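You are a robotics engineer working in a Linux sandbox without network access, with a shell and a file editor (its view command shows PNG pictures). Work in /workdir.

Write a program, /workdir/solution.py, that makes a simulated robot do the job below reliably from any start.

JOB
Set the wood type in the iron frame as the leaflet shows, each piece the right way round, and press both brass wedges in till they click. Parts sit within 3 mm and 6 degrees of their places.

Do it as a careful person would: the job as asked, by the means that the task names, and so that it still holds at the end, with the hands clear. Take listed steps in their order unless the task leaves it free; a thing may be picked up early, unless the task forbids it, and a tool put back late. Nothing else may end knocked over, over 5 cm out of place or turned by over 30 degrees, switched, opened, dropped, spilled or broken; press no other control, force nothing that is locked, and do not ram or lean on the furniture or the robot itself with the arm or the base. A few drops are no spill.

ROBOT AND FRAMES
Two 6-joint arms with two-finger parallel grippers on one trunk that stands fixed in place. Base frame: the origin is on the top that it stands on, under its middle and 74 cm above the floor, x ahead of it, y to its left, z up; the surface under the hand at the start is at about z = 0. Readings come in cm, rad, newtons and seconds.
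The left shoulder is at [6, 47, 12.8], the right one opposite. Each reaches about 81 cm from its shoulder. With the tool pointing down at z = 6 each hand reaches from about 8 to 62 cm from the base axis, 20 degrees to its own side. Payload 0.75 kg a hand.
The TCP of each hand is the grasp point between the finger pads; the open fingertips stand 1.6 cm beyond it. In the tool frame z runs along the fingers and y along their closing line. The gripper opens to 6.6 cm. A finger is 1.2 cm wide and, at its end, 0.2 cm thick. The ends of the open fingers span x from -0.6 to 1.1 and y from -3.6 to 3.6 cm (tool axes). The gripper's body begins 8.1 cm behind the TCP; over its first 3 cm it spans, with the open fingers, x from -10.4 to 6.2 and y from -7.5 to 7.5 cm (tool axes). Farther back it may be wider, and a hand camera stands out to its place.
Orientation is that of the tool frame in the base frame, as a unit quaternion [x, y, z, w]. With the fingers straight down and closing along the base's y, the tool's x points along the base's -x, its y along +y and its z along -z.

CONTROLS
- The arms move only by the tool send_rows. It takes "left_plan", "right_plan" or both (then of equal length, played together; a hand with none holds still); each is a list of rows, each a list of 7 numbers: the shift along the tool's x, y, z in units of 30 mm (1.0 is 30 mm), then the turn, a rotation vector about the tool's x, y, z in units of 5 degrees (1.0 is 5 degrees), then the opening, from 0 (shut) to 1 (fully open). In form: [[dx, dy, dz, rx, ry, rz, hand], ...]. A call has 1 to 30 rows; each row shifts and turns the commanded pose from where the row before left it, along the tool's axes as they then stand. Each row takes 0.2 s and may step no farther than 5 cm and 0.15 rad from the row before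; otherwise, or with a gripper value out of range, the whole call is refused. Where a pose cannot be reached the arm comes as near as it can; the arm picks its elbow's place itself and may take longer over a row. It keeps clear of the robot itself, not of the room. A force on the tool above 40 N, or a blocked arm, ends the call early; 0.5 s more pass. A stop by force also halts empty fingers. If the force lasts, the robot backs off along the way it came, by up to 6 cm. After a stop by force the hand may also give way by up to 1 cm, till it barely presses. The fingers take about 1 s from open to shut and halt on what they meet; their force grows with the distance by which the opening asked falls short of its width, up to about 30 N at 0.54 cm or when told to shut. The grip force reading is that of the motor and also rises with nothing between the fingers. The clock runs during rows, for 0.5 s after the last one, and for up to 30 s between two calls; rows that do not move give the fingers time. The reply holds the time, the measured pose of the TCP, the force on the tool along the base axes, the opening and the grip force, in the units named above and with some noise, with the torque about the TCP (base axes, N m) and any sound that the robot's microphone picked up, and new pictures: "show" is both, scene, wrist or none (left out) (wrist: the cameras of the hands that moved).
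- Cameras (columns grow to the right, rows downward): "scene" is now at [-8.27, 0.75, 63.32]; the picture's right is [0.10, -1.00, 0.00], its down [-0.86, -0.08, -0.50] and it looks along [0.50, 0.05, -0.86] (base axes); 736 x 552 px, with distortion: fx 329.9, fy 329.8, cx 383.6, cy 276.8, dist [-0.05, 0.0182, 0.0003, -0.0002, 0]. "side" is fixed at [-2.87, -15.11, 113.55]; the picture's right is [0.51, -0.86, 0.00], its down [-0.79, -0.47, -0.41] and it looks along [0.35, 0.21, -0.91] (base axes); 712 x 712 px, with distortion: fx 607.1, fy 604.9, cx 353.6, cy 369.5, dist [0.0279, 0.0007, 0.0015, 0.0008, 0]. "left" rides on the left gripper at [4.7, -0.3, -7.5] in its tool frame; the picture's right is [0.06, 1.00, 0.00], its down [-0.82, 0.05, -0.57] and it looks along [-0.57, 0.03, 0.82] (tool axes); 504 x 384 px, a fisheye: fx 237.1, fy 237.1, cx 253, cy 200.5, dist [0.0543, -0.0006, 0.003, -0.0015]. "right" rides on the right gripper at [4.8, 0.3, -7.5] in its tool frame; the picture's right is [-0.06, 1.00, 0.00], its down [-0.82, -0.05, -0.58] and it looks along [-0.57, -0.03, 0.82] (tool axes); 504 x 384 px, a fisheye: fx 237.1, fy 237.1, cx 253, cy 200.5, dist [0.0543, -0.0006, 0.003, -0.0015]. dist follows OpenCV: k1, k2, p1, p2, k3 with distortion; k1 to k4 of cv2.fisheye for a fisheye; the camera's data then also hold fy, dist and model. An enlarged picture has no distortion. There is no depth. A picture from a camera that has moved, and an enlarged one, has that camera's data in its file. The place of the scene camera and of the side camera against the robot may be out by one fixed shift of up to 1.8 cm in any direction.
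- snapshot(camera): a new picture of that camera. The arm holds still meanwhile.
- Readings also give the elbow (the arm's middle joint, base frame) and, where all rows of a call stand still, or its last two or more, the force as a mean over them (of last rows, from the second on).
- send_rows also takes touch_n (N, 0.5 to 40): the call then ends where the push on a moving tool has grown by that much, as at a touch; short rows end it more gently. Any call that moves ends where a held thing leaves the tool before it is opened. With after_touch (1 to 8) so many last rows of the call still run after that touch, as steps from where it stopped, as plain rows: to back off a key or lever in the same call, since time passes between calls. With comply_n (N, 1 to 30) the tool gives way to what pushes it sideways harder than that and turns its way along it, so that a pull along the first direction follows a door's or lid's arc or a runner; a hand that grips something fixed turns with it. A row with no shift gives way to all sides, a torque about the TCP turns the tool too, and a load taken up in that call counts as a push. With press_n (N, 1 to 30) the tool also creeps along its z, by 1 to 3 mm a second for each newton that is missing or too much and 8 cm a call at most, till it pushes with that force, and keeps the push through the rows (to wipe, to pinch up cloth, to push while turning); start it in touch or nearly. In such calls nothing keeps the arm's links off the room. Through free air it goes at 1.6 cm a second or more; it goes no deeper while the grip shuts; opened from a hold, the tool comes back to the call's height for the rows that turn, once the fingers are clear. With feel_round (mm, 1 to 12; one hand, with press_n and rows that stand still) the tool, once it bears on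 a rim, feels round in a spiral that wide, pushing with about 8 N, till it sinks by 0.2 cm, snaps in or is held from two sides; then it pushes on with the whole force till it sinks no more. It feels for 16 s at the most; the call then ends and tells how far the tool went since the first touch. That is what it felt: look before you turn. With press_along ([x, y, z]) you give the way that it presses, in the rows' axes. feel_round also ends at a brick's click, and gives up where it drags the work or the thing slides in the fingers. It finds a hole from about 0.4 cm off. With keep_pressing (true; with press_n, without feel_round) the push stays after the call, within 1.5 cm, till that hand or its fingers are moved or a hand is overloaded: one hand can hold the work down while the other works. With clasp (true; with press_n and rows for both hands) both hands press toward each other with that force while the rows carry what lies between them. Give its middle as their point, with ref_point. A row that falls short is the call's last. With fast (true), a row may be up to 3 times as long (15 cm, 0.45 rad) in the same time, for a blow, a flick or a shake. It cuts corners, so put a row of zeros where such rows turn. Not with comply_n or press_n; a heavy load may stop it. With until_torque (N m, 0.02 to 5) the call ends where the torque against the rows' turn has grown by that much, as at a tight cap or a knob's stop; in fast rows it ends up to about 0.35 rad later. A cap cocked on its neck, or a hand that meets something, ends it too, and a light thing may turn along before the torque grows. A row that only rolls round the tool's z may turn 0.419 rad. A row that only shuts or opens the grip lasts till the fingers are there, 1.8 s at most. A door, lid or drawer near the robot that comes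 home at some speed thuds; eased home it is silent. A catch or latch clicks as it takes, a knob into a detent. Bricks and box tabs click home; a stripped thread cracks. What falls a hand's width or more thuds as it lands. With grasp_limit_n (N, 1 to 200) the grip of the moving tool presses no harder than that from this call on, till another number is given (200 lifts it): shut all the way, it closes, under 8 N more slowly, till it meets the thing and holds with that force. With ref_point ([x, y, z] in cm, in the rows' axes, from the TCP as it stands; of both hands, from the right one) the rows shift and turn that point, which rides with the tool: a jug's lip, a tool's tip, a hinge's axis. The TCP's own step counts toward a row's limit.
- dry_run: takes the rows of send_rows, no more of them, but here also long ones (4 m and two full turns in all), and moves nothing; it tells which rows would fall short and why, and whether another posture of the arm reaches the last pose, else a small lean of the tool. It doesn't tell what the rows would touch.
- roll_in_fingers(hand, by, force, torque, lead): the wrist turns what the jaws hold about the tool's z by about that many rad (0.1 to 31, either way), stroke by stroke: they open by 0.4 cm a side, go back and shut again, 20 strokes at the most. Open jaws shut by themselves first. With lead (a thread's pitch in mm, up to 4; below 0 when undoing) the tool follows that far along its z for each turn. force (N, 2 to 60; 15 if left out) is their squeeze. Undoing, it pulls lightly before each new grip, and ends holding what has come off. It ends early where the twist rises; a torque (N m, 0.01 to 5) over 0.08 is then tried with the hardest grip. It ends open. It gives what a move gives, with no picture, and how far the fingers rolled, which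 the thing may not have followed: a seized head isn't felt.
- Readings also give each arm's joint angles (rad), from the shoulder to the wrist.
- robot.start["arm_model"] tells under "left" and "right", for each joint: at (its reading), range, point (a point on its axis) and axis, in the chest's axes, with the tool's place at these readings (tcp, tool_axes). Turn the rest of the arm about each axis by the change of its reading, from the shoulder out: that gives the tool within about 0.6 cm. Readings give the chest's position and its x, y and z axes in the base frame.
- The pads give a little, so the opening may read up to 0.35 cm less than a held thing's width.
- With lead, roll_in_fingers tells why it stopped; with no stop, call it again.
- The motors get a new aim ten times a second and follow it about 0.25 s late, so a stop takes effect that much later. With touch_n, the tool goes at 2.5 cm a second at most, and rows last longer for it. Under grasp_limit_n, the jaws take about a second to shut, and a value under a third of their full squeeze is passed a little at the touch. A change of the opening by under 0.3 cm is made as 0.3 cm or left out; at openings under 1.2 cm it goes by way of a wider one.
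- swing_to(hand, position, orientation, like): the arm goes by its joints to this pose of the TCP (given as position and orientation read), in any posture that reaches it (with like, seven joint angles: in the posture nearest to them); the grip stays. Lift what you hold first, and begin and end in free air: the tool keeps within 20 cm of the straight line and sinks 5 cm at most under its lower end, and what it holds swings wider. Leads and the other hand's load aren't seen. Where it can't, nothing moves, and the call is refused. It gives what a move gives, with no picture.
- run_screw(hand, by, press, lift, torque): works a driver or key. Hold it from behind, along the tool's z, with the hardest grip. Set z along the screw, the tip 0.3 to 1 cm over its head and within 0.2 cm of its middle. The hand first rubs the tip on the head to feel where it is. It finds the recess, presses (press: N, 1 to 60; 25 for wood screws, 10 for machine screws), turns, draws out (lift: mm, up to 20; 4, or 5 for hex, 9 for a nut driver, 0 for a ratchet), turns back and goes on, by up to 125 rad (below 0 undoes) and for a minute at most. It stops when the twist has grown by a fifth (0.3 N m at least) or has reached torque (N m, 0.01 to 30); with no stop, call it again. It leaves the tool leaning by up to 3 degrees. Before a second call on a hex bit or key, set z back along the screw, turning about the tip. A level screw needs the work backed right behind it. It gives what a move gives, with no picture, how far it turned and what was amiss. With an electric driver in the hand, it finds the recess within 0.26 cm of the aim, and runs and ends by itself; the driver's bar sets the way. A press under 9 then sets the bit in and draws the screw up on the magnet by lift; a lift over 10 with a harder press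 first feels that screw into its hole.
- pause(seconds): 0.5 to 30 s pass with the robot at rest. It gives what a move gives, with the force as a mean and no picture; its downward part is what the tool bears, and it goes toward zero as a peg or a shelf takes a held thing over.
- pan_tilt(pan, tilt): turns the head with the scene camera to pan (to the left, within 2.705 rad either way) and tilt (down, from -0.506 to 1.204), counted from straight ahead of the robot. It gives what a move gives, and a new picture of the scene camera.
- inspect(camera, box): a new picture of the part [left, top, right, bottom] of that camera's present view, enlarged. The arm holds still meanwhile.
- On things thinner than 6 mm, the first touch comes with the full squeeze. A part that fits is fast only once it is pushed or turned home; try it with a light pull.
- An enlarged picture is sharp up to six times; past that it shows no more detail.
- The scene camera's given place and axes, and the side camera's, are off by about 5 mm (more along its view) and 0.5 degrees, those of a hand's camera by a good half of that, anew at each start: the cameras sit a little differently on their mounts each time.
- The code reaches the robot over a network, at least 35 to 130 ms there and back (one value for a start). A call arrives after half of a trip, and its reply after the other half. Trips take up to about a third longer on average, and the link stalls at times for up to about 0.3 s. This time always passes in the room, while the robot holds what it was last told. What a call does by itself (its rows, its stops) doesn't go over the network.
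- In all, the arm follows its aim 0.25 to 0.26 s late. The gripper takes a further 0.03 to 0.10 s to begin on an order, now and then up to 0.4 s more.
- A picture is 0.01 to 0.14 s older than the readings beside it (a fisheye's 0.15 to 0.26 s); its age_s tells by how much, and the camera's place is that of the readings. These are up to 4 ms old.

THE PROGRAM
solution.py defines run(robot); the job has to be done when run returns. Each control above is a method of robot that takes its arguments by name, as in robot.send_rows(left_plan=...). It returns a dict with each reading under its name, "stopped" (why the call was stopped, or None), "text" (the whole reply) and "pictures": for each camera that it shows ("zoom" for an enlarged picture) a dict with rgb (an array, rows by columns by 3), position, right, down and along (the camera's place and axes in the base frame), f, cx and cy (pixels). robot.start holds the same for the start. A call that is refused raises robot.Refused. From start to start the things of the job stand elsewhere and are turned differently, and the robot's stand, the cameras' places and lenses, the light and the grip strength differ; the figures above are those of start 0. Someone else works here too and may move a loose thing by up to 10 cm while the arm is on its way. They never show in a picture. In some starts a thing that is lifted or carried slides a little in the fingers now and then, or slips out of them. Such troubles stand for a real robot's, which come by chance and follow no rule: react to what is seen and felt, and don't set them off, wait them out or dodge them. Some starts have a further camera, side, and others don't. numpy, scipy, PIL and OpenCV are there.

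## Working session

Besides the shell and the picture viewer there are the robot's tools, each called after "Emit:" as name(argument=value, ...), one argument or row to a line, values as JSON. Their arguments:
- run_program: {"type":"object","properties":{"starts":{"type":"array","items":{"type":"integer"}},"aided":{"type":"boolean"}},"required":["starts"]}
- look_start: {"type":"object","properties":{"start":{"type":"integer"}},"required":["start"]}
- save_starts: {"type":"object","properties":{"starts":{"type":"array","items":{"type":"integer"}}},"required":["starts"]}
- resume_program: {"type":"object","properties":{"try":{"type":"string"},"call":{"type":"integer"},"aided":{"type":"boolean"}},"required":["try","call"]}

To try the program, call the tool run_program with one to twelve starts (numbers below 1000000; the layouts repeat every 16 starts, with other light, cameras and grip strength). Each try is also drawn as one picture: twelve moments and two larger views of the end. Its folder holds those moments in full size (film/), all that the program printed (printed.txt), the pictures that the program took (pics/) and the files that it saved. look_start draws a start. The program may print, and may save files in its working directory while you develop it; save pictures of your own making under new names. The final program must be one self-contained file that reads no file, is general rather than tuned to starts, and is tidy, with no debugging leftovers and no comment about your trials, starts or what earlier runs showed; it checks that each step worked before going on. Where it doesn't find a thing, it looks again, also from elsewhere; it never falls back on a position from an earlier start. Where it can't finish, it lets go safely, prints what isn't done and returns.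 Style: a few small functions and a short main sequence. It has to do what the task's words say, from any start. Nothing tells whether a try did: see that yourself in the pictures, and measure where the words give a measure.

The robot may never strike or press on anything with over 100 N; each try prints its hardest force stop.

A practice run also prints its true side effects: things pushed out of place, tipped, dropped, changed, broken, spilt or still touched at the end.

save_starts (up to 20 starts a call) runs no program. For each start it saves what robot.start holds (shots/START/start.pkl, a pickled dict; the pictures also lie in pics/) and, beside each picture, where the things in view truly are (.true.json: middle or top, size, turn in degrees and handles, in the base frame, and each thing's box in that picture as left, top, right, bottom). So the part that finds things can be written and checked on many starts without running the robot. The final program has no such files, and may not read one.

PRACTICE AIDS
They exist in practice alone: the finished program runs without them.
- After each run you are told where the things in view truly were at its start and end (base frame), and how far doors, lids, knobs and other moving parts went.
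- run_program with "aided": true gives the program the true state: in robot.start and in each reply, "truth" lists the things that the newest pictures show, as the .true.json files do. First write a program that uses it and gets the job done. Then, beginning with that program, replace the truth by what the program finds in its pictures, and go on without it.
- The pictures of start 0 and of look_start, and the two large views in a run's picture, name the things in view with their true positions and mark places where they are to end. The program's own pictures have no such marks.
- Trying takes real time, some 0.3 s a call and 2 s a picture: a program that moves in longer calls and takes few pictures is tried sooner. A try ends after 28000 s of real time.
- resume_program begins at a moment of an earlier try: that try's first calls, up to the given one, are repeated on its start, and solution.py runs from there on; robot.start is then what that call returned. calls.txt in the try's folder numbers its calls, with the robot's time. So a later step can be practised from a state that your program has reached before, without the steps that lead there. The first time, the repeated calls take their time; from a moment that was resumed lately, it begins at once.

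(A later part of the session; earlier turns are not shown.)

```bash
cd /workdir; cat src/e_finding.py src/f_bench.py
```

```text
# ---------------------------------------------------------------- finding things on the table

# Typical looks of the materials against the mat: red over green, green over blue, and brightness.
LOOKS = {TABLE: [(0, 0, 0), (0.02, 0.01, -0.7)], STONE: [(0.18, 0.1, 0.35)], IRON: [(0.16, 0.04, -0.7)],
         WOOD: [(0.28, 0.28, -0.7), (0.35, 0.37, -0.2), (0.41, 0.47, 0), (0.33, 0.36, 0.4)],
         DARK_WOOD: [(0.33, 0.17, -0.85), (0.42, 0.25, -0.65), (0.49, 0.33, -0.45)],
         BLUE_INK: [(0.15, -0.16, -0.67)], RED_INK: [(1.2, 0.03, -0.4), (0.8, 0.12, -0.3)],
         BRASS: [(0.27, 0.8, -0.7), (0.43, 1.07, -0.4), (0.3, 0.65, 0.5), (0.15, 0.3, 0.65)]}
# What it counts when a material (row) is expected and another (column) is seen.
AGREEMENT = np.array([[0, 0, 0, 0, 0, 0, 0, 0],
                      [-1, 1, -0.5, 0, 0, 0, 0, 0],
                      [-1, -1, 1, 0, 0, 0.5, 0, 0],
                      [-1, -0.7, -0.6, 1, 0.6, -0.4, -0.4, -0.2],
                      [-1, -1, -0.6, 0.3, 1, -0.5, -0.5, -0.5],
                      [-1, -1, 0, -0.4, -0.2, 1, -0.5, -0.5],
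                      [-1, -1, -1, -0.4, -0.2, -0.5, 1, -0.5],
                      [-1, -0.1, -0.6, 0, -0.5, -0.5, -0.5, 1]], np.float32)
UPRIGHT = np.eye(3)
ON_SIDE = [rot('x', np.pi / 2), rot('x', -np.pi / 2)]
ON_FLANK = [rot('y', np.pi / 2), rot('y', -np.pi / 2)]
UPSIDE_DOWN = rot('x', np.pi)
USUAL_RESTS = dict(block=[UPRIGHT], strip=[UPRIGHT], stick=[UPRIGHT], wedge=[ON_SIDE[0], UPRIGHT])
OTHER_RESTS = dict(block=[*ON_SIDE, *ON_FLANK, UPSIDE_DOWN], strip=[ON_SIDE[0], UPSIDE_DOWN], stick=[ON_SIDE[0]],
                   wedge=[ON_FLANK[0], UPSIDE_DOWN])


def hues(tones):
    return np.stack([tones[..., 0] - tones[..., 1], tones[..., 1] - tones[..., 2], tones.mean(-1)], -1)


def material_chances(view, pixels):
    """For a 2-d array of pixels, the chance of each material."""
    every = hues(view.tones[::4, ::4]).reshape(-1, 3)
    warmth = every[:, 0] + every[:, 1]
    mat = np.median(every[warmth < np.percentile(warmth, 8) + 0.05], axis=0)
    seen = hues(view.sample(pixels)) - mat
    distances = np.stack([np.min([np.linalg.norm((seen - look) * (1, 1, 0.13), axis=-1) for look in LOOKS[m]], 0)
                          for m in range(UNKNOWN)], -1)
    chances = np.exp((distances.min(-1, keepdims=True) - distances) / 0.02)
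    return chances / chances.sum(-1, keepdims=True)


def resting(piece, rest, x, y, yaw, floor=0.0):
    return pose((x, y, floor + np.abs(rest[2]) @ piece.size / 2), rot('z', yaw) @ rest)


def rest_spread(T, slide, lift, tilt, turn):
    """A `spread` for Fit of a thing that lies flat at pose T."""
    up = np.abs(T[2, :3]).round()
    return np.r_[slide + (lift - slide) * up, tilt + (turn - tilt) * up]


def levelled(T):
    """T turned the least so that one of its axes is plumb."""
    up = np.where(np.abs(T[2, :3]) == np.abs(T[2, :3]).max(), np.sign(T[2, :3]), 0)
    return pose(T[:3, 3], Rotation.from_rotvec(np.cross(T[:3, :3] @ up, (0, 0, 1))).as_matrix() @ T[:3, :3])


def fit_resting(view, camera, piece, T, others=(), lift=0.15, reaches=(8, 6, 4, 2, 2)):
    """Refine the pose T of a piece that lies flat. A wedge on its side is tried both ways round."""
    poses = [T]
    if piece.kind == 'wedge' and abs(T[2, 2]) < 0.5:
        poses.append(pose(T[:3, 3], rot('z', np.pi) @ T[:3, :3]))
    fits = [Fit(view, piece.shape, inv(camera) @ P, rest_spread(P, 0.5, lift, 0.003, 0.1), others, reaches) for P in poses]
    best = max(fits, key=lambda fit: fit.merit)
    keep('merits', piece.name, [fit.merit for fit in fits], best.share)  #D
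    return levelled(camera @ best.pose), best


class Chart:
    """What a view shows of the table between two corners, laid out flat at `scale` cells a centimetre."""

    def __init__(self, view, camera, low, high, scale, hiding=(), level=1.0):
        self.eye, self.low, self.scale, self.level = camera[:3, 3], np.array(low, float), scale, level
        xs, ys = (np.arange(a, b, 1 / scale) for a, b in zip(low, high))
        self.places = np.stack(np.meshgrid(xs, ys, [level]), -1)[:, :, 0]
        points = apply(inv(camera), self.places)
        pixels = view.project(points)
        self.seen = view.shows(pixels, 1) & (points[..., 2] > 0)
        if hiding:
            self.seen &= np.isinf(cast(hiding, unit(points.reshape(-1, 3)))[0]).reshape(self.seen.shape)
        self.chances = (material_chances(view, pixels) * self.seen[..., None]).astype(np.float32)

    def outlines(self, shape, T):
        """The outline in cells, and the material, of each solid in the order in which to paint them."""
        from_above = apply(inv(T), self.eye)[2] > shape.middle[2]
        for solid in shape.solids if from_above else shape.solids[::-1]:
            way = apply(T, solid.corners) - self.eye
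            places = self.eye[:2] + way[:, :2] * (self.level - self.eye[2]) / np.minimum(way[:, 2:], -0.5)
            yield cv2.convexHull(((places - self.low) * self.scale * 16).astype(np.int32))[:, 0], solid.material

    def paint(self, shape, T):
        """A picture of the shape's materials, and the cell of its corner."""
        outlines = list(self.outlines(shape, T))
        corners = np.vstack([outline for outline, _ in outlines]) // 16
        corner, size = corners.min(0), np.ptp(corners, axis=0) + 2
        picture = np.zeros(size[::-1] * 3, np.uint8)
        for outline, material in outlines:
            cv2.fillConvexPoly(picture, (outline - 16 * corner) * 3 + 16, material, shift=4)
        return picture[1::3, 1::3], corner

    def erase(self, shape, T):
        """Forget what a known thing covers."""
        covered = np.zeros(self.seen.shape, np.uint8)
        for outline, _ in self.outlines(shape, T):
            cv2.fillConvexPoly(covered, outline, 1, shift=4)
        self.chances[cv2.dilate(covered, np.ones((3, 3))) > 0] = np.arange(UNKNOWN) == TABLE

    def match(self, shape, poses):
        """Slide the shape over the chart in each pose; the best area of agreement, its share of the shape, the pose."""
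        gains, best = self.chances @ AGREEMENT.T, (0.0, 0.0, poses[0])
        for T in poses:
            picture, corner = self.paint(shape, T)
            if (np.array(picture.shape) > self.seen.shape).any():
                continue
            total = sum(cv2.matchTemplate(np.ascontiguousarray(gains[..., m]), (picture == m).astype(np.float32), cv2.TM_CCORR)
                        for m in {solid.material for solid in shape.solids})
            _, gain, _, at = cv2.minMaxLoc(total)
            if gain / self.scale ** 2 > best[0]:
                moved = pose((*((at - corner) / self.scale), 0)) @ T
                best = gain / self.scale ** 2, gain / np.count_nonzero(picture), moved
        return best

    def match_piece(self, piece, rests, floor=0.0):
        """`match` for a piece at any turn, done once more near the best find."""
        x, y = self.places.mean((0, 1))[:2]
        step = np.radians(3 if piece.size[0] > 10 else 12)
        poses = [resting(piece, rest, x, y, yaw, floor) for rest in rests
                 for yaw in np.arange(0, np.pi if piece.symmetric and abs(rest[2, 2]) > 0.5 else 2 * np.pi, step)]
        T = self.match(piece.shape, poses)[2]
        return self.match(piece.shape, [pose(T[:3, 3], rot('z', a * step) @ T[:3, :3]) for a in np.linspace(-0.5, 0.5, 5)])

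    def coloured_area(self):
        return self.chances[..., WOOD:].sum() / self.scale ** 2

    def blobs(self):
        """The corners of each patch that has the colours of pieces, and how much of its rim is mat."""
        coloured = (self.chances[..., WOOD:].sum(-1) > 0.5).astype(np.uint8)
        count, labels = cv2.connectedComponents(cv2.morphologyEx(coloured, cv2.MORPH_CLOSE, np.ones((3, 3))))
        for patch in (labels == k for k in range(1, count)):
            rim = (cv2.dilate(patch.astype(np.uint8), np.ones((7, 7))) > 0) & ~patch
            if 3 < patch.sum() / self.scale ** 2 < 250 and self.seen[rim].all():
                places = self.places[patch][:, :2]
                yield places.min(0), places.max(0), self.chances[rim][:, TABLE].mean()
# ---------------------------------------------------------------- the table and what stands on it

PANS, HEAD_TILT = (0.0, 0.6, -0.6), 1.0
MAP_LOW, MAP_HIGH, MAP_SCALE = (-10, -85), (85, 85), 3
CARD_SLOPE, CARD_HEIGHT, CLUTTER_HEIGHT = 3.0, 28.0, 2.5
FRAME_BOXES = np.array([(solid.corners.min(0), solid.corners.max(0)) for solid in FRAME.solids])


class Bench:
    """All that is known of the table: the frame's pose, the pieces, and the heights of what is in the way."""

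    def __init__(self, robot):
        self.robot, self.pieces = robot, leaflet_pieces()
        self.arms = [Arm(robot, side) for side in ('left', 'right')]
        self.frame, self.heights, self.mat = None, None, None

    def bodies(self, camera, but=None, frame=False):
        """What the known pieces may hide, and the frame if asked for, as (shape, pose) in a camera's axes."""
        known = [(p.cover, p.pose) for p in self.pieces if p.pose is not None and p is not but]
        return [(shape, inv(camera) @ T) for shape, T in known + [(FRAME, self.frame)] * frame]

    def on_stone(self, point, margin=0.0):
        low, high = FRAME_BOXES[0]
        xy = apply(inv(self.frame), (*point[:2], 0))[:2]
        return bool(((xy > low[:2] - margin) & (xy < high[:2] + margin)).all())

    def scene_view(self, pan):
        """A view from the head, and the camera's pose as the frame in it tells."""
        view = View(self.robot.pan_tilt(pan=pan, tilt=HEAD_TILT)['pictures']['scene'])
        frame = self.frame
        if frame is None:
            turns = [flat(35, 0, STONE_TOP, yaw) for yaw in np.radians(np.arange(-135, -44, 3))]
            frame = Chart(view, view.pose, (5, -60), (70, 60), 2, level=STONE_TOP).match(FRAME, turns)[2]
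        fit = search(view, FRAME, inv(view.pose) @ frame, 0.03, [1.5, 1.5, 1.5, 0.015, 0.015, 0.03], self.bodies(view.pose))
        trace('scene', pan, fit.share)  #D
        if fit.share < 0.5:
            return view, view.pose
        if self.frame is None:
            seen = view.pose @ fit.pose
            self.frame = flat(*seen[:2, 3], STONE_TOP, yaw_of(seen))
        return view, self.frame @ inv(fit.pose)

    def zoom(self, view, camera, low, high):
        corners = [(x, y, z) for x in (low[0], high[0]) for y in (low[1], high[1]) for z in (0, 3)]
        box = view.box_round(apply(inv(camera), corners), 0.2)
        return View(self.robot.inspect(camera='scene', box=box)['pictures']['zoom'])

    def map_table(self):
        """Find the frame, and map the cards, which lean back from their feet, and the other clutter."""
        for pan in PANS + PANS[:1]:
            view, camera = self.scene_view(pan)
            if self.frame is not None and pan == 0:
                break
        if self.frame is None:
            raise Trouble('the iron frame was not found')
        chart = Chart(view, camera, MAP_LOW, MAP_HIGH, MAP_SCALE)
        chart.erase(FRAME, self.frame)

        def broad(cells, size):
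            return cv2.morphologyEx(cells.astype(np.uint8), cv2.MORPH_OPEN, np.ones((int(size * MAP_SCALE) | 1,) * 2)) > 0

        mat = chart.chances[..., TABLE] > 0.5
        clutter = broad(chart.seen & ~mat, 6.5)
        cards = clutter & broad(chart.chances[..., STONE] > 0.5, 1.5) & (chart.places[..., 0] > 30)
        behind = np.cumsum(np.maximum.accumulate(cards, axis=1), axis=1) / MAP_SCALE
        self.heights = np.maximum(np.minimum(behind * CARD_SLOPE, CARD_HEIGHT), clutter * CLUTTER_HEIGHT)
        places = chart.places[broad(mat, 3)][:, :2]
        self.mat = places.min(0), places.max(0)

    def survey(self):
        """Find all pieces that are neither set nor held, from as many sides as it takes."""
        missing = [p for p in self.pieces if not p.placed and all(arm.held is not p for arm in self.arms)]
        for piece in missing:
            piece.pose = None
        close_ups = []
        for pan in PANS:
            view, camera = self.scene_view(pan)
            chart = self.unexplained(Chart(view, camera, MAP_LOW, MAP_HIGH, MAP_SCALE))
            for low, high, on_mat in sorted(chart.blobs(), key=lambda blob: -blob[2]):
                middle = (low + high) / 2
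                known = any(p.pose is not None and np.linalg.norm(p.pose[:2, 3] - middle) < 1.2 for p in missing)
                on_table = (middle > self.mat[0] + 1).all() and (middle < self.mat[1] - 1).all()
                if missing and on_table and not known and (on_mat > 0.25 or self.on_stone(middle)):
                    close = self.zoom(view, camera, low - 2.5, high + 2.5)
                    close_ups.append((close, camera, low - 2.5, high + 2.5))
                    self.recognise(*close_ups[-1], [USUAL_RESTS], 0.68)
                if not self.missing():
                    return
        for close_up in close_ups:
            self.recognise(*close_up, [USUAL_RESTS, OTHER_RESTS], 0.58)

    def missing(self):
        return [p for p in self.pieces if p.pose is None and all(arm.held is not p for arm in self.arms)]

    def unexplained(self, chart):
        for piece in self.pieces:
            if piece.pose is not None:
                chart.erase(piece.shape, piece.pose)
        return chart

    def recognise(self, view, camera, low, high, rests, needed):
        """Give a pose to each missing piece that an enlarged view shows between two corners."""
        chart = self.unexplained(Chart(view, camera, low, high, 7))
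        floor = STONE_TOP * self.on_stone((low + high) / 2)
        while self.missing() and chart.coloured_area() > 4:
            fitting = [p for p in self.missing() if p.size[0] < 10 or max(high - low) > 18]
            for group in ([p for p in fitting if p.size[0] > 10], [p for p in fitting if p.size[0] < 10]):
                finds = [(*chart.match_piece(p, [r for table in rests for r in table[p.kind]], floor), p) for p in group]
                finds.sort(key=lambda find: -find[0])
                trace('match', [(p.name, round(area, 1), round(share, 2)) for area, share, _, p in finds[:2]])  #D
                if finds and finds[0][1] > needed:
                    break
            else:
                return
            _, _, T, piece = finds[0]
            piece.pose = fit_resting(view, camera, piece, T, self.bodies(camera, frame=True))[0]
            piece.pose[2, 3] = T[2, 3]
            chart.erase(piece.shape, piece.pose)

    def obstacles(self, but=None):
        """The frame's bars and the pieces as boxes: the inverse of each pose, and half of each size."""
        boxes = [(self.frame @ pose((low + high) / 2), (high - low) / 2) for low, high in FRAME_BOXES]
        boxes += [(p.pose, p.size / 2) for p in self.pieces if p.pose is not None and p is not but]
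        return np.array([inv(T) for T, _ in boxes]), np.array([half for _, half in boxes])

    def clearance(self, points, obstacles):
        """The least distance of points from the table and the boxes on it."""
        low = points[points[:, 2] < 8]
        if not len(low):
            return 3.0
        local = np.einsum('kij,nj->kni', obstacles[0][:, :3, :3], low) + obstacles[0][:, None, :3, 3]
        return min(low[:, 2].min(), (np.abs(local) - obstacles[1][:, None]).max(-1).min())

    def in_the_open(self, points):
        """Whether points keep off the cards, the clutter, the sides of the table and the robot's trunk and bases."""
        cells = np.clip((points[:, :2] - MAP_LOW) * MAP_SCALE, 0, np.array(self.heights.shape[::-1]) - 1).astype(int)
        z, heights = points[:, 2], self.heights[cells[:, 1], cells[:, 0]]
        from_trunk = np.hypot(points[:, 0], points[:, 1])
        from_base = np.hypot(points[:, 0] - 6, np.abs(points[:, 1]) - 47)
        return not (((heights > 0) & (z < heights + 0.5)) | (points[:, 1] < self.mat[0][1]) | (points[:, 1] > self.mat[1][1] + 5)
                    | (from_trunk < np.where(z < 4, 5.5, 4)) | ((from_base < 8.5) & (z < 16))).any()

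    def allows(self, arm, q, opening, obstacles, finger_gap=0.12, load=None):
        """Whether the arm may stand at these joints; `load` holds points of a carried piece, in the hand's axes."""
        if not arm.reaches(q):
            return False
        T = arm.hand(q)
        fingers, body = (apply(T, points) for points in hand_points(round(opening, 1)))
        if load is not None:
            fingers = np.vstack([fingers, apply(T, load)])
        forearm = np.linspace(apply(T, (0, 0, -HAND)), arm.elbow(q), 6)
        return (self.in_the_open(np.vstack([fingers, body, forearm - (0, 0, 4)])) and np.hypot(*forearm[:, :2].T).min() > 9
                and self.clearance(fingers, obstacles) > finger_gap and self.clearance(body, obstacles) > 0.8)
```

```bash
cd /workdir; cat src/g_planning.py src/h_actions.py
```

```text
# ---------------------------------------------------------------- choosing grips and routes

CARRY_HEIGHT = 7.0  # of the fingertips over the table
HALF_TURN = flat(0, 0, 0, np.pi)
Move = namedtuple('Move', 'cost arm grip opening target final')


def grip_pose(point, closing, approach):
    return pose(point, np.column_stack([np.cross(closing, approach), closing, approach]))


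def grip_width(piece, grip):
    return np.abs(grip[:3, 1]) @ piece.size


def lean_of(T):
    return math.acos(np.clip(-T[2, 2], -1, 1))


def plumb(T):
    """The hand's pose T turned about its closing line till the fingers point down."""
    return grip_pose(T[:3, 3], unit(T[:3, 1] * (1, 1, 0)), (0, 0, -1))


def carried(T):
    return raised(T, max(2.0, CARRY_HEIGHT - T[2, 3]))


def setting_grips(piece):
    """The hand's poses, in the piece's axes, that leave room to set the piece in the frame."""
    if piece.kind == 'wedge':
        for side, lean in product((1, -1), np.radians([0, 20, -20, 40, -40, 45, -45])):
            grip = grip_pose((0, 0, 0.3), (side, 0, 0), rot('x', lean) @ (0, 0, -1))
            if grip[2, 0] > -0.4:
                yield grip
        return
    height = (0.6 if piece.kind == 'stick' else 1.52) - piece.size[2] / 2
    for side, lean, x in product((1, -1), np.radians([0, 11, -11, 22, -22]), (0, 3, -3) if piece.size[0] > 10 else (0,)):
        yield grip_pose((x, 0, height + 0.5 * abs(math.sin(lean))), (0, side, 0), rot('y', lean) @ (0, 0, -1))


def loose_grips(piece):
    """The hand's poses, in the piece's axes, for moving the piece on the table or rolling it onto another face."""
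    for axis, side, quarter, lean in product(range(3), (1, -1), range(4), (0, 19, 38, 52, 71)):
        approach = rot('xyz'[axis], np.radians(90 * quarter + lean)) @ np.eye(3)[axis - 1]
        for x in (0, 3, -3, 6, -6) if piece.size[0] > 10 else (0,):
            if piece.size[axis] < 5.5:
                yield grip_pose((x, 0, 0), side * np.eye(3)[axis], approach)


def strain(arm, T):
    """A cost for leaning the hand and stretching the arm."""
    return 3 * lean_of(T) + max(0, 1.0 - arm.joints_for(T)[2]) * 2


def room_for(bench, arm, T, opening, obstacles):
    """Whether the hand can come down to pose T with this opening."""
    if abs(T[2, 1]) > 0.45 or lean_of(T) > 0.95 or not arm.reaches(arm.joints_for(T)):
        return False
    return all(bench.allows(arm, arm.joints_for(P), opening, obstacles) for P in (T, raised(T, 1.5), carried(T)))


def opening_for(bench, arm, T, width, obstacles):
    """The widest useful opening with which the hand can come down to T, if any."""
    for spare in (1.6, 1.0, 0.6):
        if room_for(bench, arm, T, min(FULL_WIDTH, width + spare), obstacles):
            return min(FULL_WIDTH, width + spare)
    return None


def ways_in(bench, piece, obstacles):
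    """(cost, arm, grip, seat) for all the ways in which a hand can set the piece."""
    ways = []
    for arm, grip, turn in product(bench.arms, setting_grips(piece), [np.eye(4), HALF_TURN][:1 + piece.symmetric]):
        T = bench.frame @ piece.seat @ turn @ grip
        spare = abs(arm.joints_for(T)[5]) < 2.8 and arm.joints_for(T)[2] > 0.62
        if spare and room_for(bench, arm, T, grip_width(piece, grip) + 0.6, obstacles):
            ways.append((strain(arm, T) + 0.2 * abs(grip[0, 3]), arm, grip, piece.seat @ turn))
    return sorted(ways, key=lambda way: way[0])


def direct_move(bench, piece, at, ways, obstacles):
    """The best move that takes the piece from pose `at` into the frame, if any."""
    moves = []
    for cost, arm, grip, seat in ways:
        if moves and cost > min(move.cost for move in moves):
            break
        T = at @ grip
        opening = opening_for(bench, arm, T, grip_width(piece, grip), obstacles)
        if opening:
            roll = abs(arm.joints_for(T)[5] - arm.joints_for(bench.frame @ seat @ grip)[5])
            cost += 0.3 * strain(arm, T) + 0.05 * roll + 0.5 * (grip_width(piece, grip) + 1.6 - opening)
            moves.append(Move(cost, arm, grip, opening, seat, True))
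    return min(moves, key=lambda move: move.cost, default=None)


def free_poses(bench, piece, rest, obstacles):
    """Poses on a given face, with room all round, on the open table; those near the frame first."""
    spots = sorted(product(np.arange(14, 45, 5), np.arange(-44, 45, 4)),
                   key=lambda spot: np.linalg.norm(spot - bench.frame[:2, 3] + (6, 0)))
    halo = np.vstack([piece.hull + shift for shift in np.r_[np.eye(3), -np.eye(3)] * 2.5])
    for (x, y), yaw in product(spots, np.radians([0, 90, 180, 270, 45, 135, 225, 315])):
        T = resting(piece, rest, x, y, yaw)
        points = apply(T, halo) * (1, 1, 0) + (0, 0, 1)
        if bench.in_the_open(points) and bench.clearance(points, obstacles) > 0.3:
            yield T


def quarter_turns(T):
    return int(round(1 - T[2, 2]))


def relay_move(bench, piece, ways, obstacles):
    """The best move to a free spot from which the piece can go into the frame, or that turns it nearer to upright."""
    holds = []
    for arm, grip in product(bench.arms, loose_grips(piece)):
        opening = opening_for(bench, arm, piece.pose @ grip, grip_width(piece, grip), obstacles)
        if opening:
            holds.append((strain(arm, piece.pose @ grip) + 0.2 * abs(grip[0, 3]) - 0.5 * (opening - grip_width(piece, grip)),
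                          arm, grip, opening))
    holds.sort(key=lambda hold: hold[0])
    now = levelled(piece.pose)[:3, :3]
    rests = [now] + [UPRIGHT] * (quarter_turns(now) == 1) + (ON_FLANK + ON_SIDE) * (quarter_turns(now) == 2)
    for rest in rests:
        moves = []
        for T in islice(free_poses(bench, piece, rest, obstacles), 500):
            onward = direct_move(bench, piece, T, ways, obstacles)
            if onward or quarter_turns(rest) < quarter_turns(now):
                for cost, arm, grip, opening in holds:
                    if room_for(bench, arm, T @ grip, grip_width(piece, grip) + 1.0, obstacles):
                        cost += strain(arm, T @ grip) + (onward.cost if onward else 5) + 0.01 * len(moves)
                        moves.append(Move(cost, arm, grip, opening, T, False))
                        break
            if len(moves) > 25:
                break
        if moves:
            return min(moves, key=lambda move: move.cost)
    return None


def next_move(bench, piece):
    obstacles = bench.obstacles(but=piece)
    ways = ways_in(bench, piece, obstacles)
    move = direct_move(bench, piece, piece.pose, ways, obstacles) or relay_move(bench, piece, ways, obstacles)
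    if move is None:
        raise Trouble(f'no hand can get at the {piece.name}')
    return move


def route(bench, arm, end):
    """Joints along a free way to the joints `end`."""
    start, obstacles = arm.aim, bench.obstacles(but=arm.held)
    load = apply(arm.hold, arm.held.hull) if arm.held else None
    opening = arm.width if arm.held else max(arm.width, arm.opening)

    def lifted(q, by):
        return np.r_[arm.joints_for(raised(arm.hand(q), by))[:5], q[5]]

    def over(x, y, z, q):
        return np.r_[arm.joints_for(pose((x, y, z), DOWN))[:5], q[5]]

    def length(stops):
        return sum(len(arm.line(a, b, 4)) + 3 for a, b in zip([start] + stops, stops + [end]))

    def detours():
        yield []
        yield from ([lifted(start, by), lifted(end, by)] for by in (2, 5))
        spots = list(product((20, 28, 36), np.sign(arm.shoulder[1]) * np.arange(0, 51, 10), (9, 15)))
        yield from sorted(([over(*spot, (start + end) / 2)] for spot in spots), key=length)
        yield from sorted(([over(*spot, start), over(*spot, end)] for spot in spots), key=length)

    near = 0.05 + np.array([0.5 * (arm.hand(q)[2, 3] > CARRY_HEIGHT - 0.5) for q in (start, end)]).min()
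    for stops in detours():
        path = [q for a, b in zip([start] + stops, stops + [end]) for q in arm.line(a, b, 3)]
        inner = [q for q in path if min(np.abs(q - start).max(), np.abs(q - end).max()) > 0.04]
        if all(bench.allows(arm, q, opening, obstacles, near, load) for q in inner):
            trace('route', arm.side, len(stops), len(path))  #D
            return path
    raise Trouble(f'the {arm.side} arm has no free way')
# ---------------------------------------------------------------- moving about and looking

def home(arm):
    return pose((26, arm.shoulder[1] * 0.93, 32), DOWN)


def park(bench, arm):
    """Take the arm up and aside, out of the way of the other arm and the head's view."""
    if arm.parked:
        return
    end = arm.joints_for(home(arm))
    if bench.heights is None:
        up = arm.joints_for(raised(arm.pose, max(0, 30 - arm.pose[2, 3])))
        arm.follow(arm.line(arm.aim, up, 3) + arm.line(up, end, 3))
    else:
        rise(arm)
        arm.follow(route(bench, arm, end))
    arm.parked = True


def rise(arm):
    T = arm.hand(arm.aim)
    if T[2, 3] < CARRY_HEIGHT - 0.3:
        arm.glide(raised(T, CARRY_HEIGHT - T[2, 3]), step=1.0)


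def travel(bench, arm, T):
    for other in bench.arms:
        if other is not arm:
            park(bench, other)
    rise(arm)
    arm.follow(route(bench, arm, arm.joints_for(T)))
    if np.linalg.norm(arm.miss()) > 1.5:
        arm.command, arm.aim = None, arm.joints
        raise Trouble(f'the {arm.side} arm did not get where it was sent')


def lower(arm, T):
    """Come down to pose T, which should be in free air."""
    arm.glide(T)
    if arm.miss()[2] > 0.45:
        raise Trouble(f'the {arm.side} hand met something on its way down')
    arm.settle()


def hand_view(arm, box=None):
    """A view from the hand, the camera's pose, and the things in the hand that hide parts of it."""
    view, joints = arm.look(box)
    hiding = [(finger_cover(round(arm.width, 1)), inv(arm.mount))]
    return view, arm.hand(joints) @ arm.mount, hiding, joints


def sight_frame(bench, arm, angle=0.0, looked=None):
    """Look at the frame, which may be `angle` off where it is expected; its pose as the arm now finds it."""
    view, camera, hiding, joints = looked or hand_view(arm)
    others = hiding + bench.bodies(camera) + ([(arm.held.cover, inv(arm.mount) @ arm.hold)] if arm.held else [])
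    T = inv(camera) @ bench.frame
    if angle:
        T = search(view, FRAME, T, angle, [20 * angle] * 3 + [1.5 * angle] * 3, others).pose
    fit = Fit(view, FRAME, T, [0.15] * 3 + [0.008] * 3, others, reaches=(5, 4, 3, 2, 2))
    trace('frame', arm.side, fit.share, fit.count, untwist(inv(bench.frame) @ camera @ fit.pose) * [1, 1, 1, 57, 57, 57])  #D
    keep('frame', fit.pose, others)  #D
    if fit.share < 0.5 or fit.count < 60:
        return None
    arm.learn(joints, fit, bench.frame)
    return arm.hand(joints) @ arm.mount @ fit.pose


def sight_fingers(arm):
    """Find where the hand's camera sits from how it sees the fingertips."""
    shape = fingertips(arm.width)
    box = View(arm.robot.start['pictures'][arm.side]).box_round(apply(inv(arm.mount), shape.corners) * (1.15, 1.15, 1), 0.3)
    view, _ = arm.look(box)
    turns = [pose(shift) @ inv(arm.mount) for shift in product(np.arange(-1, 1.01, 0.1), np.arange(-1, 1.01, 0.1), (-0.5, 0, 0.5))]
    T = turns[Edges(view, shape, inv(arm.mount)).scores(np.array(turns), 4).argmax()]
    fit = Fit(view, shape, T, [0.5] * 3 + [0.002] * 3, reaches=(14, 8, 5, 3, 2, 2))
    trace('fingers', arm.side, fit.share, untwist(inv(fit.pose) @ inv(arm.mount)))  #D
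    if fit.share > 0.6:
        arm.mount = inv(fit.pose)
    return fit.share > 0.6


def calibrate(bench, arm):
    """Learn where the fingers truly are by looking at them and at the frame from several sides."""
    spot = bench.frame[:3, 3] + 5 * unit((arm.shoulder - bench.frame[:3, 3]) * (1, 1, 0))
    inward, fingers_seen, obstacles = math.atan2(*(spot - arm.shoulder)[1::-1]), False, bench.obstacles()
    arm.set_fingers(4.5)
    for yaw, lean, distance in ((0, 0, 25), (70, 0, 21), (140, -20, 19), (30, -30, 19), (-40, 0, 17), (-90, -20, 19),
                                (-140, -20, 19), (0, 0, 17)):
        turn = rot('z', inward + np.radians(yaw)) @ DOWN @ rot('y', -np.radians(lean))
        T = pose(spot - turn @ (arm.mount[:3, 3] + distance * arm.mount[:3, 2]), turn)
        if not bench.allows(arm, arm.joints_for(T), FULL_WIDTH, obstacles, finger_gap=1.5):
            continue
        travel(bench, arm, T)
        fingers_seen = fingers_seen or sight_fingers(arm)
        if fingers_seen:
            sight_frame(bench, arm, (0.14, 0.08, 0.05, 0.03)[min(3, len(arm.sightings))])
    if len(arm.sightings) < 3:
        raise Trouble(f'the {arm.side} hand could not make out the frame')


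def sight_piece(bench, arm, piece, slide=0.0):
    """Look at a resting piece that may be `slide` off, and correct its pose; whether it was seen."""
    view, camera, hiding, _ = hand_view(arm)
    T = piece.pose
    if slide:
        places = apply(T, piece.hull)[:, :2]
        chart = Chart(view, camera, places.min(0) - slide, places.max(0) + slide, 7, hiding, level=T[2, 3])
        turns = np.arange(-4, 5) * (0.02 if piece.size[0] > 10 else 0.08)
        T = chart.match(piece.shape, [pose(T[:3, 3], rot('z', turn) @ T[:3, :3]) for turn in turns])[2]
    T, fit = fit_resting(view, camera, piece, T, hiding + bench.bodies(camera, piece, frame=True))
    trace('piece', piece.name, fit.share, fit.count, T[:3, 3], T[:3, 3] - piece.pose[:3, 3])  #D
    keep('piece', piece.name, fit.pose, hiding + bench.bodies(camera, piece, frame=True))  #D
    if fit.share > 0.5:
        piece.pose = T
    return fit.share > 0.5


def sight_held(bench, arm, looked=None):
    """Find how the held piece now sits between the fingers."""
    view, camera, hiding, _ = looked or hand_view(arm)
    piece, others = arm.held, hiding + bench.bodies(camera, frame=True)
    across = np.abs(arm.hold[1, :3]).round()
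    spread = np.r_[0.3 - 0.27 * across, 0.004 + 0.1 * across]
    fit = Fit(view, piece.shape, inv(arm.mount) @ arm.hold, spread, others, reaches=(8, 6, 4, 2, 2))
    if fit.share < 0.7:
        slips = [inv(arm.mount) @ pose((x, 0, z), rot('y', turn)) @ arm.hold for x, z, turn in
                 product(np.arange(-1.5, 1.6, 0.15), np.arange(-0.45, 1.1, 0.15), np.arange(-8, 9) * 0.25 / piece.size[0])]
        scores = Edges(view, piece.shape, inv(arm.mount) @ arm.hold, others).scores(np.array(slips), 3)
        fit = max(fit, Fit(view, piece.shape, slips[scores.argmax()], spread, others), key=lambda fit: fit.count)
    trace('held', piece.name, fit.share, fit.count, untwist(arm.mount @ fit.pose @ inv(arm.hold)) * [1, 1, 1, 57, 57, 57])  #D
    keep('held', piece.name, fit.pose, others)  #D
    if fit.share < 0.4:
        raise Trouble(f'the {piece.name} cannot be made out in the hand')
    arm.hold = arm.mount @ fit.pose


# ---------------------------------------------------------------- handling the pieces

def pick(bench, piece, move):
    arm, width = move.arm, grip_width(piece, move.grip)
    arm.opening = move.opening
    above = carried(piece.pose @ move.grip)
    if lean_of(above) > 0.5 and bench.allows(arm, arm.joints_for(plumb(above)), arm.opening, bench.obstacles()):
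        above = plumb(above)
    travel(bench, arm, above)
    before = piece.pose
    if not sight_piece(bench, arm, piece, slide=2.5) or (piece.pose[:3, :3] * before[:3, :3]).sum() < 2.5:
        raise Trouble(f'the {piece.name} is not where it was')
    if lean_of(piece.pose @ move.grip) > lean_of(above) + 0.1:
        travel(bench, arm, carried(piece.pose @ move.grip))
    lower(arm, raised(piece.pose @ move.grip, 1.4))
    if not sight_piece(bench, arm, piece) and lean_of(arm.pose) < 0.5:
        raise Trouble(f'the {piece.name} is not where it was')
    lower(arm, piece.pose @ move.grip)
    hold = inv(arm.pose) @ piece.pose
    arm.set_fingers(0)
    trace('gripped', piece.name, arm.width, width, untwist(hold @ move.grip) * [1, 1, 1, 57, 57, 57])  #D
    if not width - 0.5 < arm.width < width + 0.25:
        arm.set_fingers(move.opening)
        raise Trouble(f'the fingers missed the {piece.name}')
    square = inv(move.grip)
    arm.held, arm.hold, piece.pose, piece.placed = piece, pose(hold[:3, 3] * (1, 0, 1), square[:3, :3]), None, False
    rise(arm)


def let_go(arm, spare):
    piece = arm.held
    piece.pose, arm.held = levelled(arm.pose @ arm.hold), None
    arm.set_fingers(arm.width + spare)
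    arm.aim = arm.joints


def put_down(bench, arm, T):
    """Lay the held piece on the table at pose T."""
    travel(bench, arm, carried(T @ inv(arm.hold)))
    sight_held(bench, arm)
    lower(arm, raised(T @ inv(arm.hold), 0.8))
    arm.glide(raised(T @ inv(arm.hold), -0.1), step=0.3)
    let_go(arm, 1.2)
    rise(arm)


def entry(piece, seat):
    """The poses, in the frame's axes, that lead a piece to its seat: first in free air, then along the walls.

    A piece that fits closely between two walls goes in with one end first, is slid to that wall and levelled."""
    along = piece.goal[:3, 0]

    def at(forward, aside, height, tilt=0.0):
        turn = Rotation.from_rotvec(tilt * piece.goal[:3, 1]).as_matrix() @ seat[:3, :3]
        return pose(seat[:3, 3] * (1, 1, 0) + forward * along + (0, aside, height + piece.size[2] / 2), turn)

    if piece.kind == 'block':
        gap = min(0.5, (HALF_X - seat[0, 3] - piece.size[0] / 2) / 2)
        return [at(gap, 0, TYPE_HEIGHT + 0.4), at(gap, 0, WALL + 0.3), at(gap, 0, 0.4)], [at(gap, 0, 0.04), at(-0.15, 0, 0.04)]
    if piece.kind == 'wedge':
        tilt = math.asin(1.0 / piece.size[0])
        return ([at(-0.4, 0, TYPE_HEIGHT + 0.9, tilt), at(-0.4, 0, WALL + 0.8, tilt), at(-0.4, 0, WALL + 0.05, tilt)],
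                [at(0.35, 0, WALL + 0.05, tilt), at(0.25, 0, WALL - 0.45), at(0, 0, 0.6)])
    aside = -0.4 * np.sign(seat[1, 3]) if abs(seat[1, 3]) > 3 else 0
    return ([at(-0.5, aside, WALL + 1.2, 0.056), at(-0.5, aside, WALL, 0.056)],
            [at(0.28, aside, WALL, 0.056), at(0.25, aside, WALL - 0.6), at(0, aside, 0.3), at(0, aside, 0.04),
             at(0, -0.35 * aside, 0.04)])


def insert(bench, arm, seat):
    """Set the held piece on its seat in the frame."""
    piece = arm.held
    free, touching = entry(piece, seat)
    travel(bench, arm, carried(bench.frame @ free[0] @ inv(arm.hold)))
    sight_held(bench, arm)
    lower(arm, bench.frame @ free[0] @ inv(arm.hold))
    looked = hand_view(arm)
    sight_held(bench, arm, looked)
    frame = sight_frame(bench, arm, looked=looked)
    frame = bench.frame if frame is None else frame
    for T in free:
        lower(arm, frame @ T @ inv(arm.hold))
    for T in touching:
        arm.glide(frame @ T @ inv(arm.hold), step=0.3)
        trace('touch', (inv(frame) @ arm.pose @ arm.hold)[:3, 3] - seat[:3, 3], 'aim', T[:3, 3] - seat[:3, 3], arm.force)  #D
    sight_held(bench, arm)
    off = untwist(inv(seat) @ inv(frame) @ arm.pose @ arm.hold)
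    trace('seated', off * [1, 1, 1, 57, 57, 57])  #D
    let_go(arm, 0.7)
    rise(arm)
    piece.placed = sight_piece(bench, arm, piece)
    trace('in frame', piece.name, untwist(inv(piece.goal) @ inv(frame) @ piece.pose) * [1, 1, 1, 57, 57, 57])  #D
    piece.placed = True


def bare_hand(bench, poses):
    """The arm and the half turn about z with which shut fingers best reach poses given in the frame's axes."""
    choices = []
    for arm, turn, lean in product(bench.arms, (np.eye(4), HALF_TURN), np.radians([0, 10, 20])):
        outward = unit((bench.frame[:3, 3] - arm.shoulder) * (1, 1, 0))
        tipped = Rotation.from_rotvec(lean * np.cross(outward, (0, 0, 1))).as_matrix()
        hands = [pose((bench.frame @ T)[:3, 3], tipped @ (bench.frame @ T @ turn)[:3, :3]) for T in poses]
        joints = [arm.joints_for(T) for T in hands + [carried(hands[0])]]
        if all(arm.reaches(q) and bench.allows(arm, q, 0, bench.obstacles(), finger_gap=-2) for q in joints):
            choices.append((strain(arm, hands[0]) + 0.3 * arm.parked + 0.05 * abs(joints[0][5] - arm.aim[5]), arm, hands))
    if not choices:
        raise Trouble('no hand reaches into the frame')
    return min(choices, key=lambda choice: choice[0])[1:]


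def reach_in(bench, points, way):
    """Bring shut fingers, closing along `way`, over the first of some points in the frame; the hand's poses at them."""
    arm, hands = bare_hand(bench, [grip_pose(point, way, (0, 0, -1)) for point in points])
    arm.opening = 0.0
    travel(bench, arm, carried(hands[0]))
    frame = sight_frame(bench, arm)
    correction = np.eye(4) if frame is None else frame @ inv(bench.frame)
    return arm, [correction @ T for T in hands]


def push(bench, pieces, start, end):
    """Push pieces along the stone, with shut fingertips, from one point of the frame to another."""
    start, end = np.array(start), np.array(end)
    way = unit((end - start) * (1, 1, 0))
    arm, (above, first, last, back) = reach_in(bench, [(*start[:2], TYPE_HEIGHT + 0.3), start, end, end - 0.5 * way], way)
    lower(arm, above)
    lower(arm, raised(first, 0.6))
    arm.glide(first, last, step=0.3)
    trace('pushed', (inv(bench.frame) @ arm.pose)[:3, 3], end, arm.force)  #D
    arm.glide(back, step=0.3)
    rise(arm)
    for piece in pieces:
        piece.pose = bench.frame @ piece.goal


def press(bench, wedge):
    """Press a wedge home; whether it clicked."""
    x, y = wedge.goal[:2, 3]
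    arm, (above,) = reach_in(bench, [(x, y, wedge.size[2] + 1.2)], wedge.goal[:3, 1])
    lower(arm, above)
    for force in (6, 15, 25):
        reply = arm.send([[0] * 7] * 12, press_n=force)
        trace('press', force, (inv(bench.frame) @ arm.pose)[:3, 3], reply['text'])  #D
    arm.send([[0, 0, -0.3, 0, 0, 0, 0]] * 6)
    arm.command, arm.aim = None, arm.joints
    rise(arm)
    wedge.pose = bench.frame @ wedge.goal


def set_piece(bench, piece):
    while not piece.placed:
        move = next_move(bench, piece)
        trace('MOVE', piece.name, move.arm.side, 'final' if move.final else move.target[:3, 3], move.cost, move.opening,  #D
              np.degrees(lean_of(piece.pose @ move.grip)), np.degrees(lean_of(move.target @ move.grip)))  #D
        pick(bench, piece, move)
        if move.final:
            insert(bench, move.arm, move.target)
        else:
            put_down(bench, move.arm, move.target)


def run(robot):
    bench = Bench(robot)
    strip, far_stick, near_stick, *blocks, long_wedge, short_wedge = bench.pieces
    for arm in bench.arms:
        park(bench, arm)
    bench.map_table()
    bench.survey()
    for arm in bench.arms:
        calibrate(bench, arm)
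        trace('errors', np.degrees(arm.errors[:6]), arm.errors[6:9], np.degrees(arm.errors[9:12]))  #D
    set_piece(bench, strip)
    set_piece(bench, far_stick)
    push(bench, [strip, far_stick], (0, -0.6, 0.7), (0, 1.7, 0.7))
    set_piece(bench, near_stick)
    for block in blocks:
        set_piece(bench, block)
    push(bench, [near_stick] + blocks, (0, -5.78, 1.0), (0, -4.6, 0.8))
    push(bench, blocks, (11.1, -0.2, 1.2), (10.2, -0.2, 1.2))
    for wedge in (long_wedge, short_wedge):
        set_piece(bench, wedge)
        press(bench, wedge)
    for arm in bench.arms:
        park(bench, arm)
    view, camera = bench.scene_view(0)
    bench.zoom(view, camera, bench.frame[:2, 3] - (9, 14), bench.frame[:2, 3] + (9, 14))
```

```bash
cd /workdir; cat dev/build.py dev/tail_base.py dev/lib.py dev/util.py dev/data.py; ls runs runs/009_start0 runs/009_start0/pics | head -100; grep -v match runs/009_start0/trace.txt | tail -60
```

```text
import sys,glob,re
tail=sys.argv[1] if len(sys.argv)>1 else 'dev'
parts=[open(f).read().rstrip()+'\n' for f in sorted(glob.glob('/workdir/src/*.py'))]
s='\n\n'.join(parts)
if tail=='final':
    s=''.join(l for l in s.splitlines(True) if not l.rstrip().endswith('#D'))
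else:
    s+='\n\n'+open('/workdir/dev/tail_base.py').read()
    if tail!='dev': s+='\n\n'+open(f'/workdir/dev/tail_{tail}.py').read()
open('/workdir/solution.py','w').write(s)
compile(s,'solution.py','exec'); print('built',len(s.splitlines()),'lines')
import pickle, traceback, time
_state={'t':0,'n':0,'truth':None}
def _fmt(a):
    if isinstance(a,np.ndarray): return np.array2string(a,precision=2,suppress_small=True,max_line_width=200,separator=' ').replace('\n','')
    if isinstance(a,(float,np.floating)): return '%.2f'%a
    return str(a)
_out=open('trace.txt','w')
def trace(*a): print('[%d %.0f]'%(_state['n'],_state['t']),*map(_fmt,a),file=_out,flush=True)
class Log:
    def __init__(s,robot):
        s.r=robot; s.log=[]; s.start=robot.start; s.Refused=robot.Refused; s.add('start',{},robot.start)
    def add(s,name,kw,r):
        d={k:v for k,v in r.items() if k!='pictures'}
        d['pictures']={c:{k:v for k,v in p.items() if k!='rgb'} for c,p in r.get('pictures',{}).items()}
        s.log.append((name,kw,d)); _state['t']=r.get('t',_state['t']); _state['n']=len(s.log)-1
        if r.get('truth'): _state['truth']=r['truth']
        for k in r:
            if 'sound' in k and r[k]: trace('SOUND',r[k])
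    def __getattr__(s,name):
        def f(**kw):
            r=getattr(s.r,name)(**kw); s.add(name,kw,r); return r
        return f
_main=globals().get('run')
_keep={}
def keep(name,*a): _keep.setdefault(name,[]).append((_state['n'],)+a)
def run(robot):
    L=Log(robot); t0=time.process_time()
    try: _main(L)
    except Exception: traceback.print_exc(file=__import__('sys').stdout)
    finally:
        pickle.dump(L.log,open('log.pkl','wb')); pickle.dump(_keep,open('keep.pkl','wb')); trace('cpu',time.process_time()-t0)
import glob,os
for _f in sorted(glob.glob('/workdir/src/*.py')): exec(compile(open(_f).read(),_f,'exec'))
from util import *
np.set_printoptions(linewidth=200,suppress=True,precision=2)
def trace(*a): print(*a)
def keep(*a): pass
def draw(view,edges,img=None,found=None,scale=1):
    img=cv2.resize(view.rgb,None,fx=scale,fy=scale,interpolation=cv2.INTER_CUBIC) if img is None else img
    for i,p in enumerate(edges.pixels):
        c=(255,0,255) if edges.creases[i] else (0,255,0)
        q=((p+.5)*scale-.5)
        cv2.circle(img,tuple((q*16).astype(int)),12,c,-1,cv2.LINE_AA,4)
    return img
import json, numpy as np, cv2, glob, pickle
from PIL import Image
def load(path):
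    d=json.load(open(path.replace('.png','.json')))
    for k in ('position','right','down','along','dist'):
        if k in d: d[k]=np.array(d[k],float)
    d['rgb']=np.array(Image.open(path).convert('RGB'))
    return d
def save(a,name='pics/a.png'): Image.fromarray(np.clip(a,0,255).astype(np.uint8)).save('/workdir/'+name)
def grid(ims,nc,scale=1):
    h=max(i.shape[0] for i in ims); w=max(i.shape[1] for i in ims)
    nr=(len(ims)+nc-1)//nc
    o=np.zeros((nr*h,nc*w,3),np.uint8)
    for k,i in enumerate(ims):
        if i.ndim==2: i=np.dstack([i]*3)
        o[k//nc*h:k//nc*h+i.shape[0],k%nc*w:k%nc*w+i.shape[1]]=np.clip(i,0,255)
    if scale!=1: o=cv2.resize(o,None,fx=scale,fy=scale,interpolation=cv2.INTER_AREA if scale<1 else cv2.INTER_CUBIC)
    return o
def load_run(run):
    """list of (name,kw,reply) with rgb filled in"""
    log=pickle.load(open(run+'/log.pkl','rb'))
    fs={}
    for f in sorted(glob.glob(run+'/pics/*.png')): fs.setdefault(f.split('_')[-1][:-4],[]).append(f)
    for n,kw,d in log:
        for c,p in d['pictures'].items():
            f=fs[c].pop(0); p['file']=f; p['rgb']=np.array(Image.open(f).convert('RGB'))
    return log
from lib import *
PIECES=leaflet_pieces()
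BY={p.name:p for p in PIECES}
def piece_of(name):
    if 'stick' in name: return BY['far stick']
    if 'strip' in name: return BY['diamond strip']
    if 'wedge' in name: return BY[name.split()[0]+' wedge']
    w=name.split(); return BY[(w[1].upper() if w[0]=='letter' else w[0])+' block']
def true_poses(t):
    p=piece_of(t['name']); P=flat(*t['centre'][:2],0,np.radians(t['yaw']))
    if p.kind!='wedge': return [raised(P,p.size[2]/2)]
    return [P@flat(0,0,0.9,np.radians(a+(90 if 'short' in p.name else 0)))@pose(turn=rot('x',np.pi/2)) for a in (0,180)]
def things(log):
    T={}
    for n,kw,d in log:
        for t in d.get('truth') or []:
            if not any(k in t['name'] for k in('card','leaflet','pad')): T[t['name'],tuple(t['centre'])]=t
    return list(T.values())
RUNS=sorted(glob.glob('/workdir/runs/00[78]_start*'),key=lambda s:int(s.split('start')[1]))
runs:
002_start0
003_start0
004_start0
005_start0
005_start16
006_start0
007_start1
007_start2
007_start3
007_start4
007_start5
007_start6
007_start7
007_start8
008_start10
008_start11
008_start12
008_start13
008_start14
008_start15
008_start9
009_start0

runs/009_start0:
calls.txt
film
film.png
keep.pkl
log.pkl
pics
printed.txt
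solution.py
trace.txt

runs/009_start0/pics:
000_left.json
000_left.png
000_right.json
000_right.png
000_scene.json
000_scene.png
000_side.json
000_side.png
008_scene.json
008_scene.png
009_scene.json
009_scene.png
010_zoom.json
010_zoom.png
011_zoom.json
011_zoom.png
012_zoom.json
012_zoom.png
013_zoom.json
013_zoom.png
014_zoom.json
014_zoom.png
015_zoom.json
015_zoom.png
016_zoom.json
016_zoom.png
017_zoom.json
017_zoom.png
018_zoom.json
018_zoom.png
019_zoom.json
019_zoom.png
020_zoom.json
020_zoom.png
021_zoom.json
021_zoom.png
022_zoom.json
022_zoom.png
023_zoom.json
023_zoom.png
024_scene.json
024_scene.png
025_zoom.json
025_zoom.png
026_scene.json
026_scene.png
027_zoom.json
027_zoom.png
028_zoom.json
028_zoom.png
032_zoom.json
032_zoom.png
033_left.json
033_left.png
036_left.json
036_left.png
040_left.json
040_left.png
044_left.json
044_left.png
048_left.json
048_left.png
051_left.json
051_left.png
[35 50] route left 0 50
[38 61] frame left 0.83 277 [-0.09 -0.07  0.01  0.15 -0.03  0.03]
[38 61] route left 0 42
[41 71] frame left 0.88 450 [-0.06 -0.01 -0.   -0.09  0.16 -0.  ]
[41 71] route left 0 24
[43 77] frame left 0.94 397 [-0.    0.09  0.06  0.53 -0.07  0.02]
[43 77] route left 0 24
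[45 82] frame left 0.95 493 [ 0.04  0.04 -0.    0.06  0.24  0.17]
[45 82] route left 0 50
[48 94] frame left 0.95 414 [-0.01 -0.04  0.06 -0.53  0.08  0.02]
[48 94] errors [-0.31  0.24  0.22 -0.28 -3.08  2.37] [ 0.16  1.51 -0.03] [ 0.13 -0.03 -0.03]
[49 95] route left 0 31
[51 103] route right 0 28
[53 109] fingers right 0.93 [ 0.25  0.21 -0.07  0.    0.   -0.  ]
[54 109] frame right 0.70 464 [ 0.83 -1.25 -0.08  1.56  0.16  2.5 ]
[54 109] route right 0 28
[56 116] frame right 0.63 392 [ 0.38  0.31  0.18  1.68  0.76 -0.02]
[56 116] route right 0 32
[59 124] frame right 0.88 466 [-0.51 -0.24 -0.03 -0.47  0.22  0.14]
[59 124] route right 0 64
[63 139] frame right 0.99 301 [-0.04  0.12 -0.06 -0.07 -0.23 -0.04]
[63 139] route right 0 26
[65 145] frame right 0.90 448 [-0.05  0.    0.05 -0.35 -0.17 -0.02]
[65 145] route right 0 24
[67 150] frame right 0.80 372 [-0.04 -0.12  0.    0.2   0.14  0.01]
[67 150] route right 0 50
[70 162] frame right 0.67 327 [-0.   -0.04  0.04 -0.3  -0.16  0.12]
[70 162] errors [-0.53 -0.2   0.1   0.51  1.07  2.55] [0.79 1.26 0.19] [0.04 0.14 0.5 ]
[70 162] MOVE diamond strip right final 1.58 2.85 11.00 11.00
[70 162] route right 0 26
[72 168] piece diamond strip 0.68 571 [ 25.87 -11.05   1.07] [ 0.22  0.09 -0.08]
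[73 171] settle right [ 0.05  0.04 -0.07] [ 0.    3.76 -3.28  0.65  1.23 -3.56]
[74 171] piece diamond strip 0.69 519 [ 25.83 -11.12   1.03] [-0.05 -0.06 -0.04]
[75 172] settle right [0.09 0.   0.03] [ 0.   -0.91 -0.34 -3.21 -1.62  2.74]
[76 174] gripped diamond strip 1.08 1.25 [ 0.08 -0.02  0.05  0.07  0.2  -0.09]
[77 176] route right 0 31
[80 184] held diamond strip 0.65 420 [-0.21  0.01 -0.01 -0.09 -0.02  0.28]
[81 186] settle right [-0.01 -0.08 -0.34] [ 0.    6.74 -2.08 -0.25  3.05 -3.27]
[82 187] settle right [-0.17 -0.07 -0.33] [0.   3.36 0.   0.   0.   0.  ]
[83 188] settle right [0.11 0.09 0.23] [ 0.    0.79 -7.32  2.69  0.    0.  ]
[84 188] settle right [ 0.   -0.12 -0.34] [ 0.    0.    8.57  0.    0.   -4.7 ]
[86 189] held diamond strip 0.62 402 [-0.14  0.04  0.12 -0.05 -0.32  0.37]
[86 189] frame right 0.84 179 [-0.15  0.01  0.22  0.28  0.58 -0.1 ]
[87 191] settle right [-0.07  0.1  -0.17] [ 0.    6.44 -6.67 -2.23  2.11  3.15]
[88 192] settle right [-0.03  0.04 -0.16] [0.   1.04 3.35 2.14 0.   0.  ]
[89 192] settle right [0.06 0.11 0.55] [  0.     0.   -14.64   0.     9.78   0.06]
[90 193] settle right [0.06 0.09 0.08] [ 0.    0.    4.64  0.   -9.79  0.  ]
[91 194] settle right [ 0.12 -0.13 -0.28] [ 0.    5.16 -2.16  0.    1.86 -2.57]
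[92 195] settle right [-0.11 -0.07 -0.29] [ 0.    4.09  0.   -1.88  0.    0.  ]
[93 196] settle right [-0.13  0.04  0.09] [0.   2.21 0.   0.   9.62 0.  ]
[94 197] settle right [0.14 0.14 0.09] [ 0.    2.68 -7.59 -1.87 -2.47  0.  ]
[96 199] touch [ 0.25 -0.42  1.42] aim [ 0.28 -0.4   1.33] [11.6 17.2 -0.4]
[97 202] touch [ 0.24 -0.33  0.83] aim [ 0.25 -0.4   0.73] [ -9.  -13.4  -1.8]
[98 204] touch [-0.17 -0.31  0.65] aim [ 0.  -0.4  0.3] [ -9.4 -13.8  -0.7]
[99 204] touch [-0.05 -0.36  0.38] aim [ 0.   -0.4   0.04] [ 8.2 12.6  0.4]
[100 206] touch [-0.26 -0.13  0.32] aim [0.   0.14 0.04] [-10.7 -14.5  -2.2]
[101 206] held diamond strip 0.63 410 [ 0.15 -0.04 -0.09 -0.06  2.22 -0.3 ]
[101 206] seated [ 0.41  0.17  0.43  0.09 -2.67  0.86]
[104 209] piece diamond strip 0.48 475 [40.55  6.56  3.2 ] [ 0.04 -0.07 -0.49]
[104 209] in frame diamond strip [  -0.41   -0.17    0.43    0.66   -0.68 -178.2 ]
```

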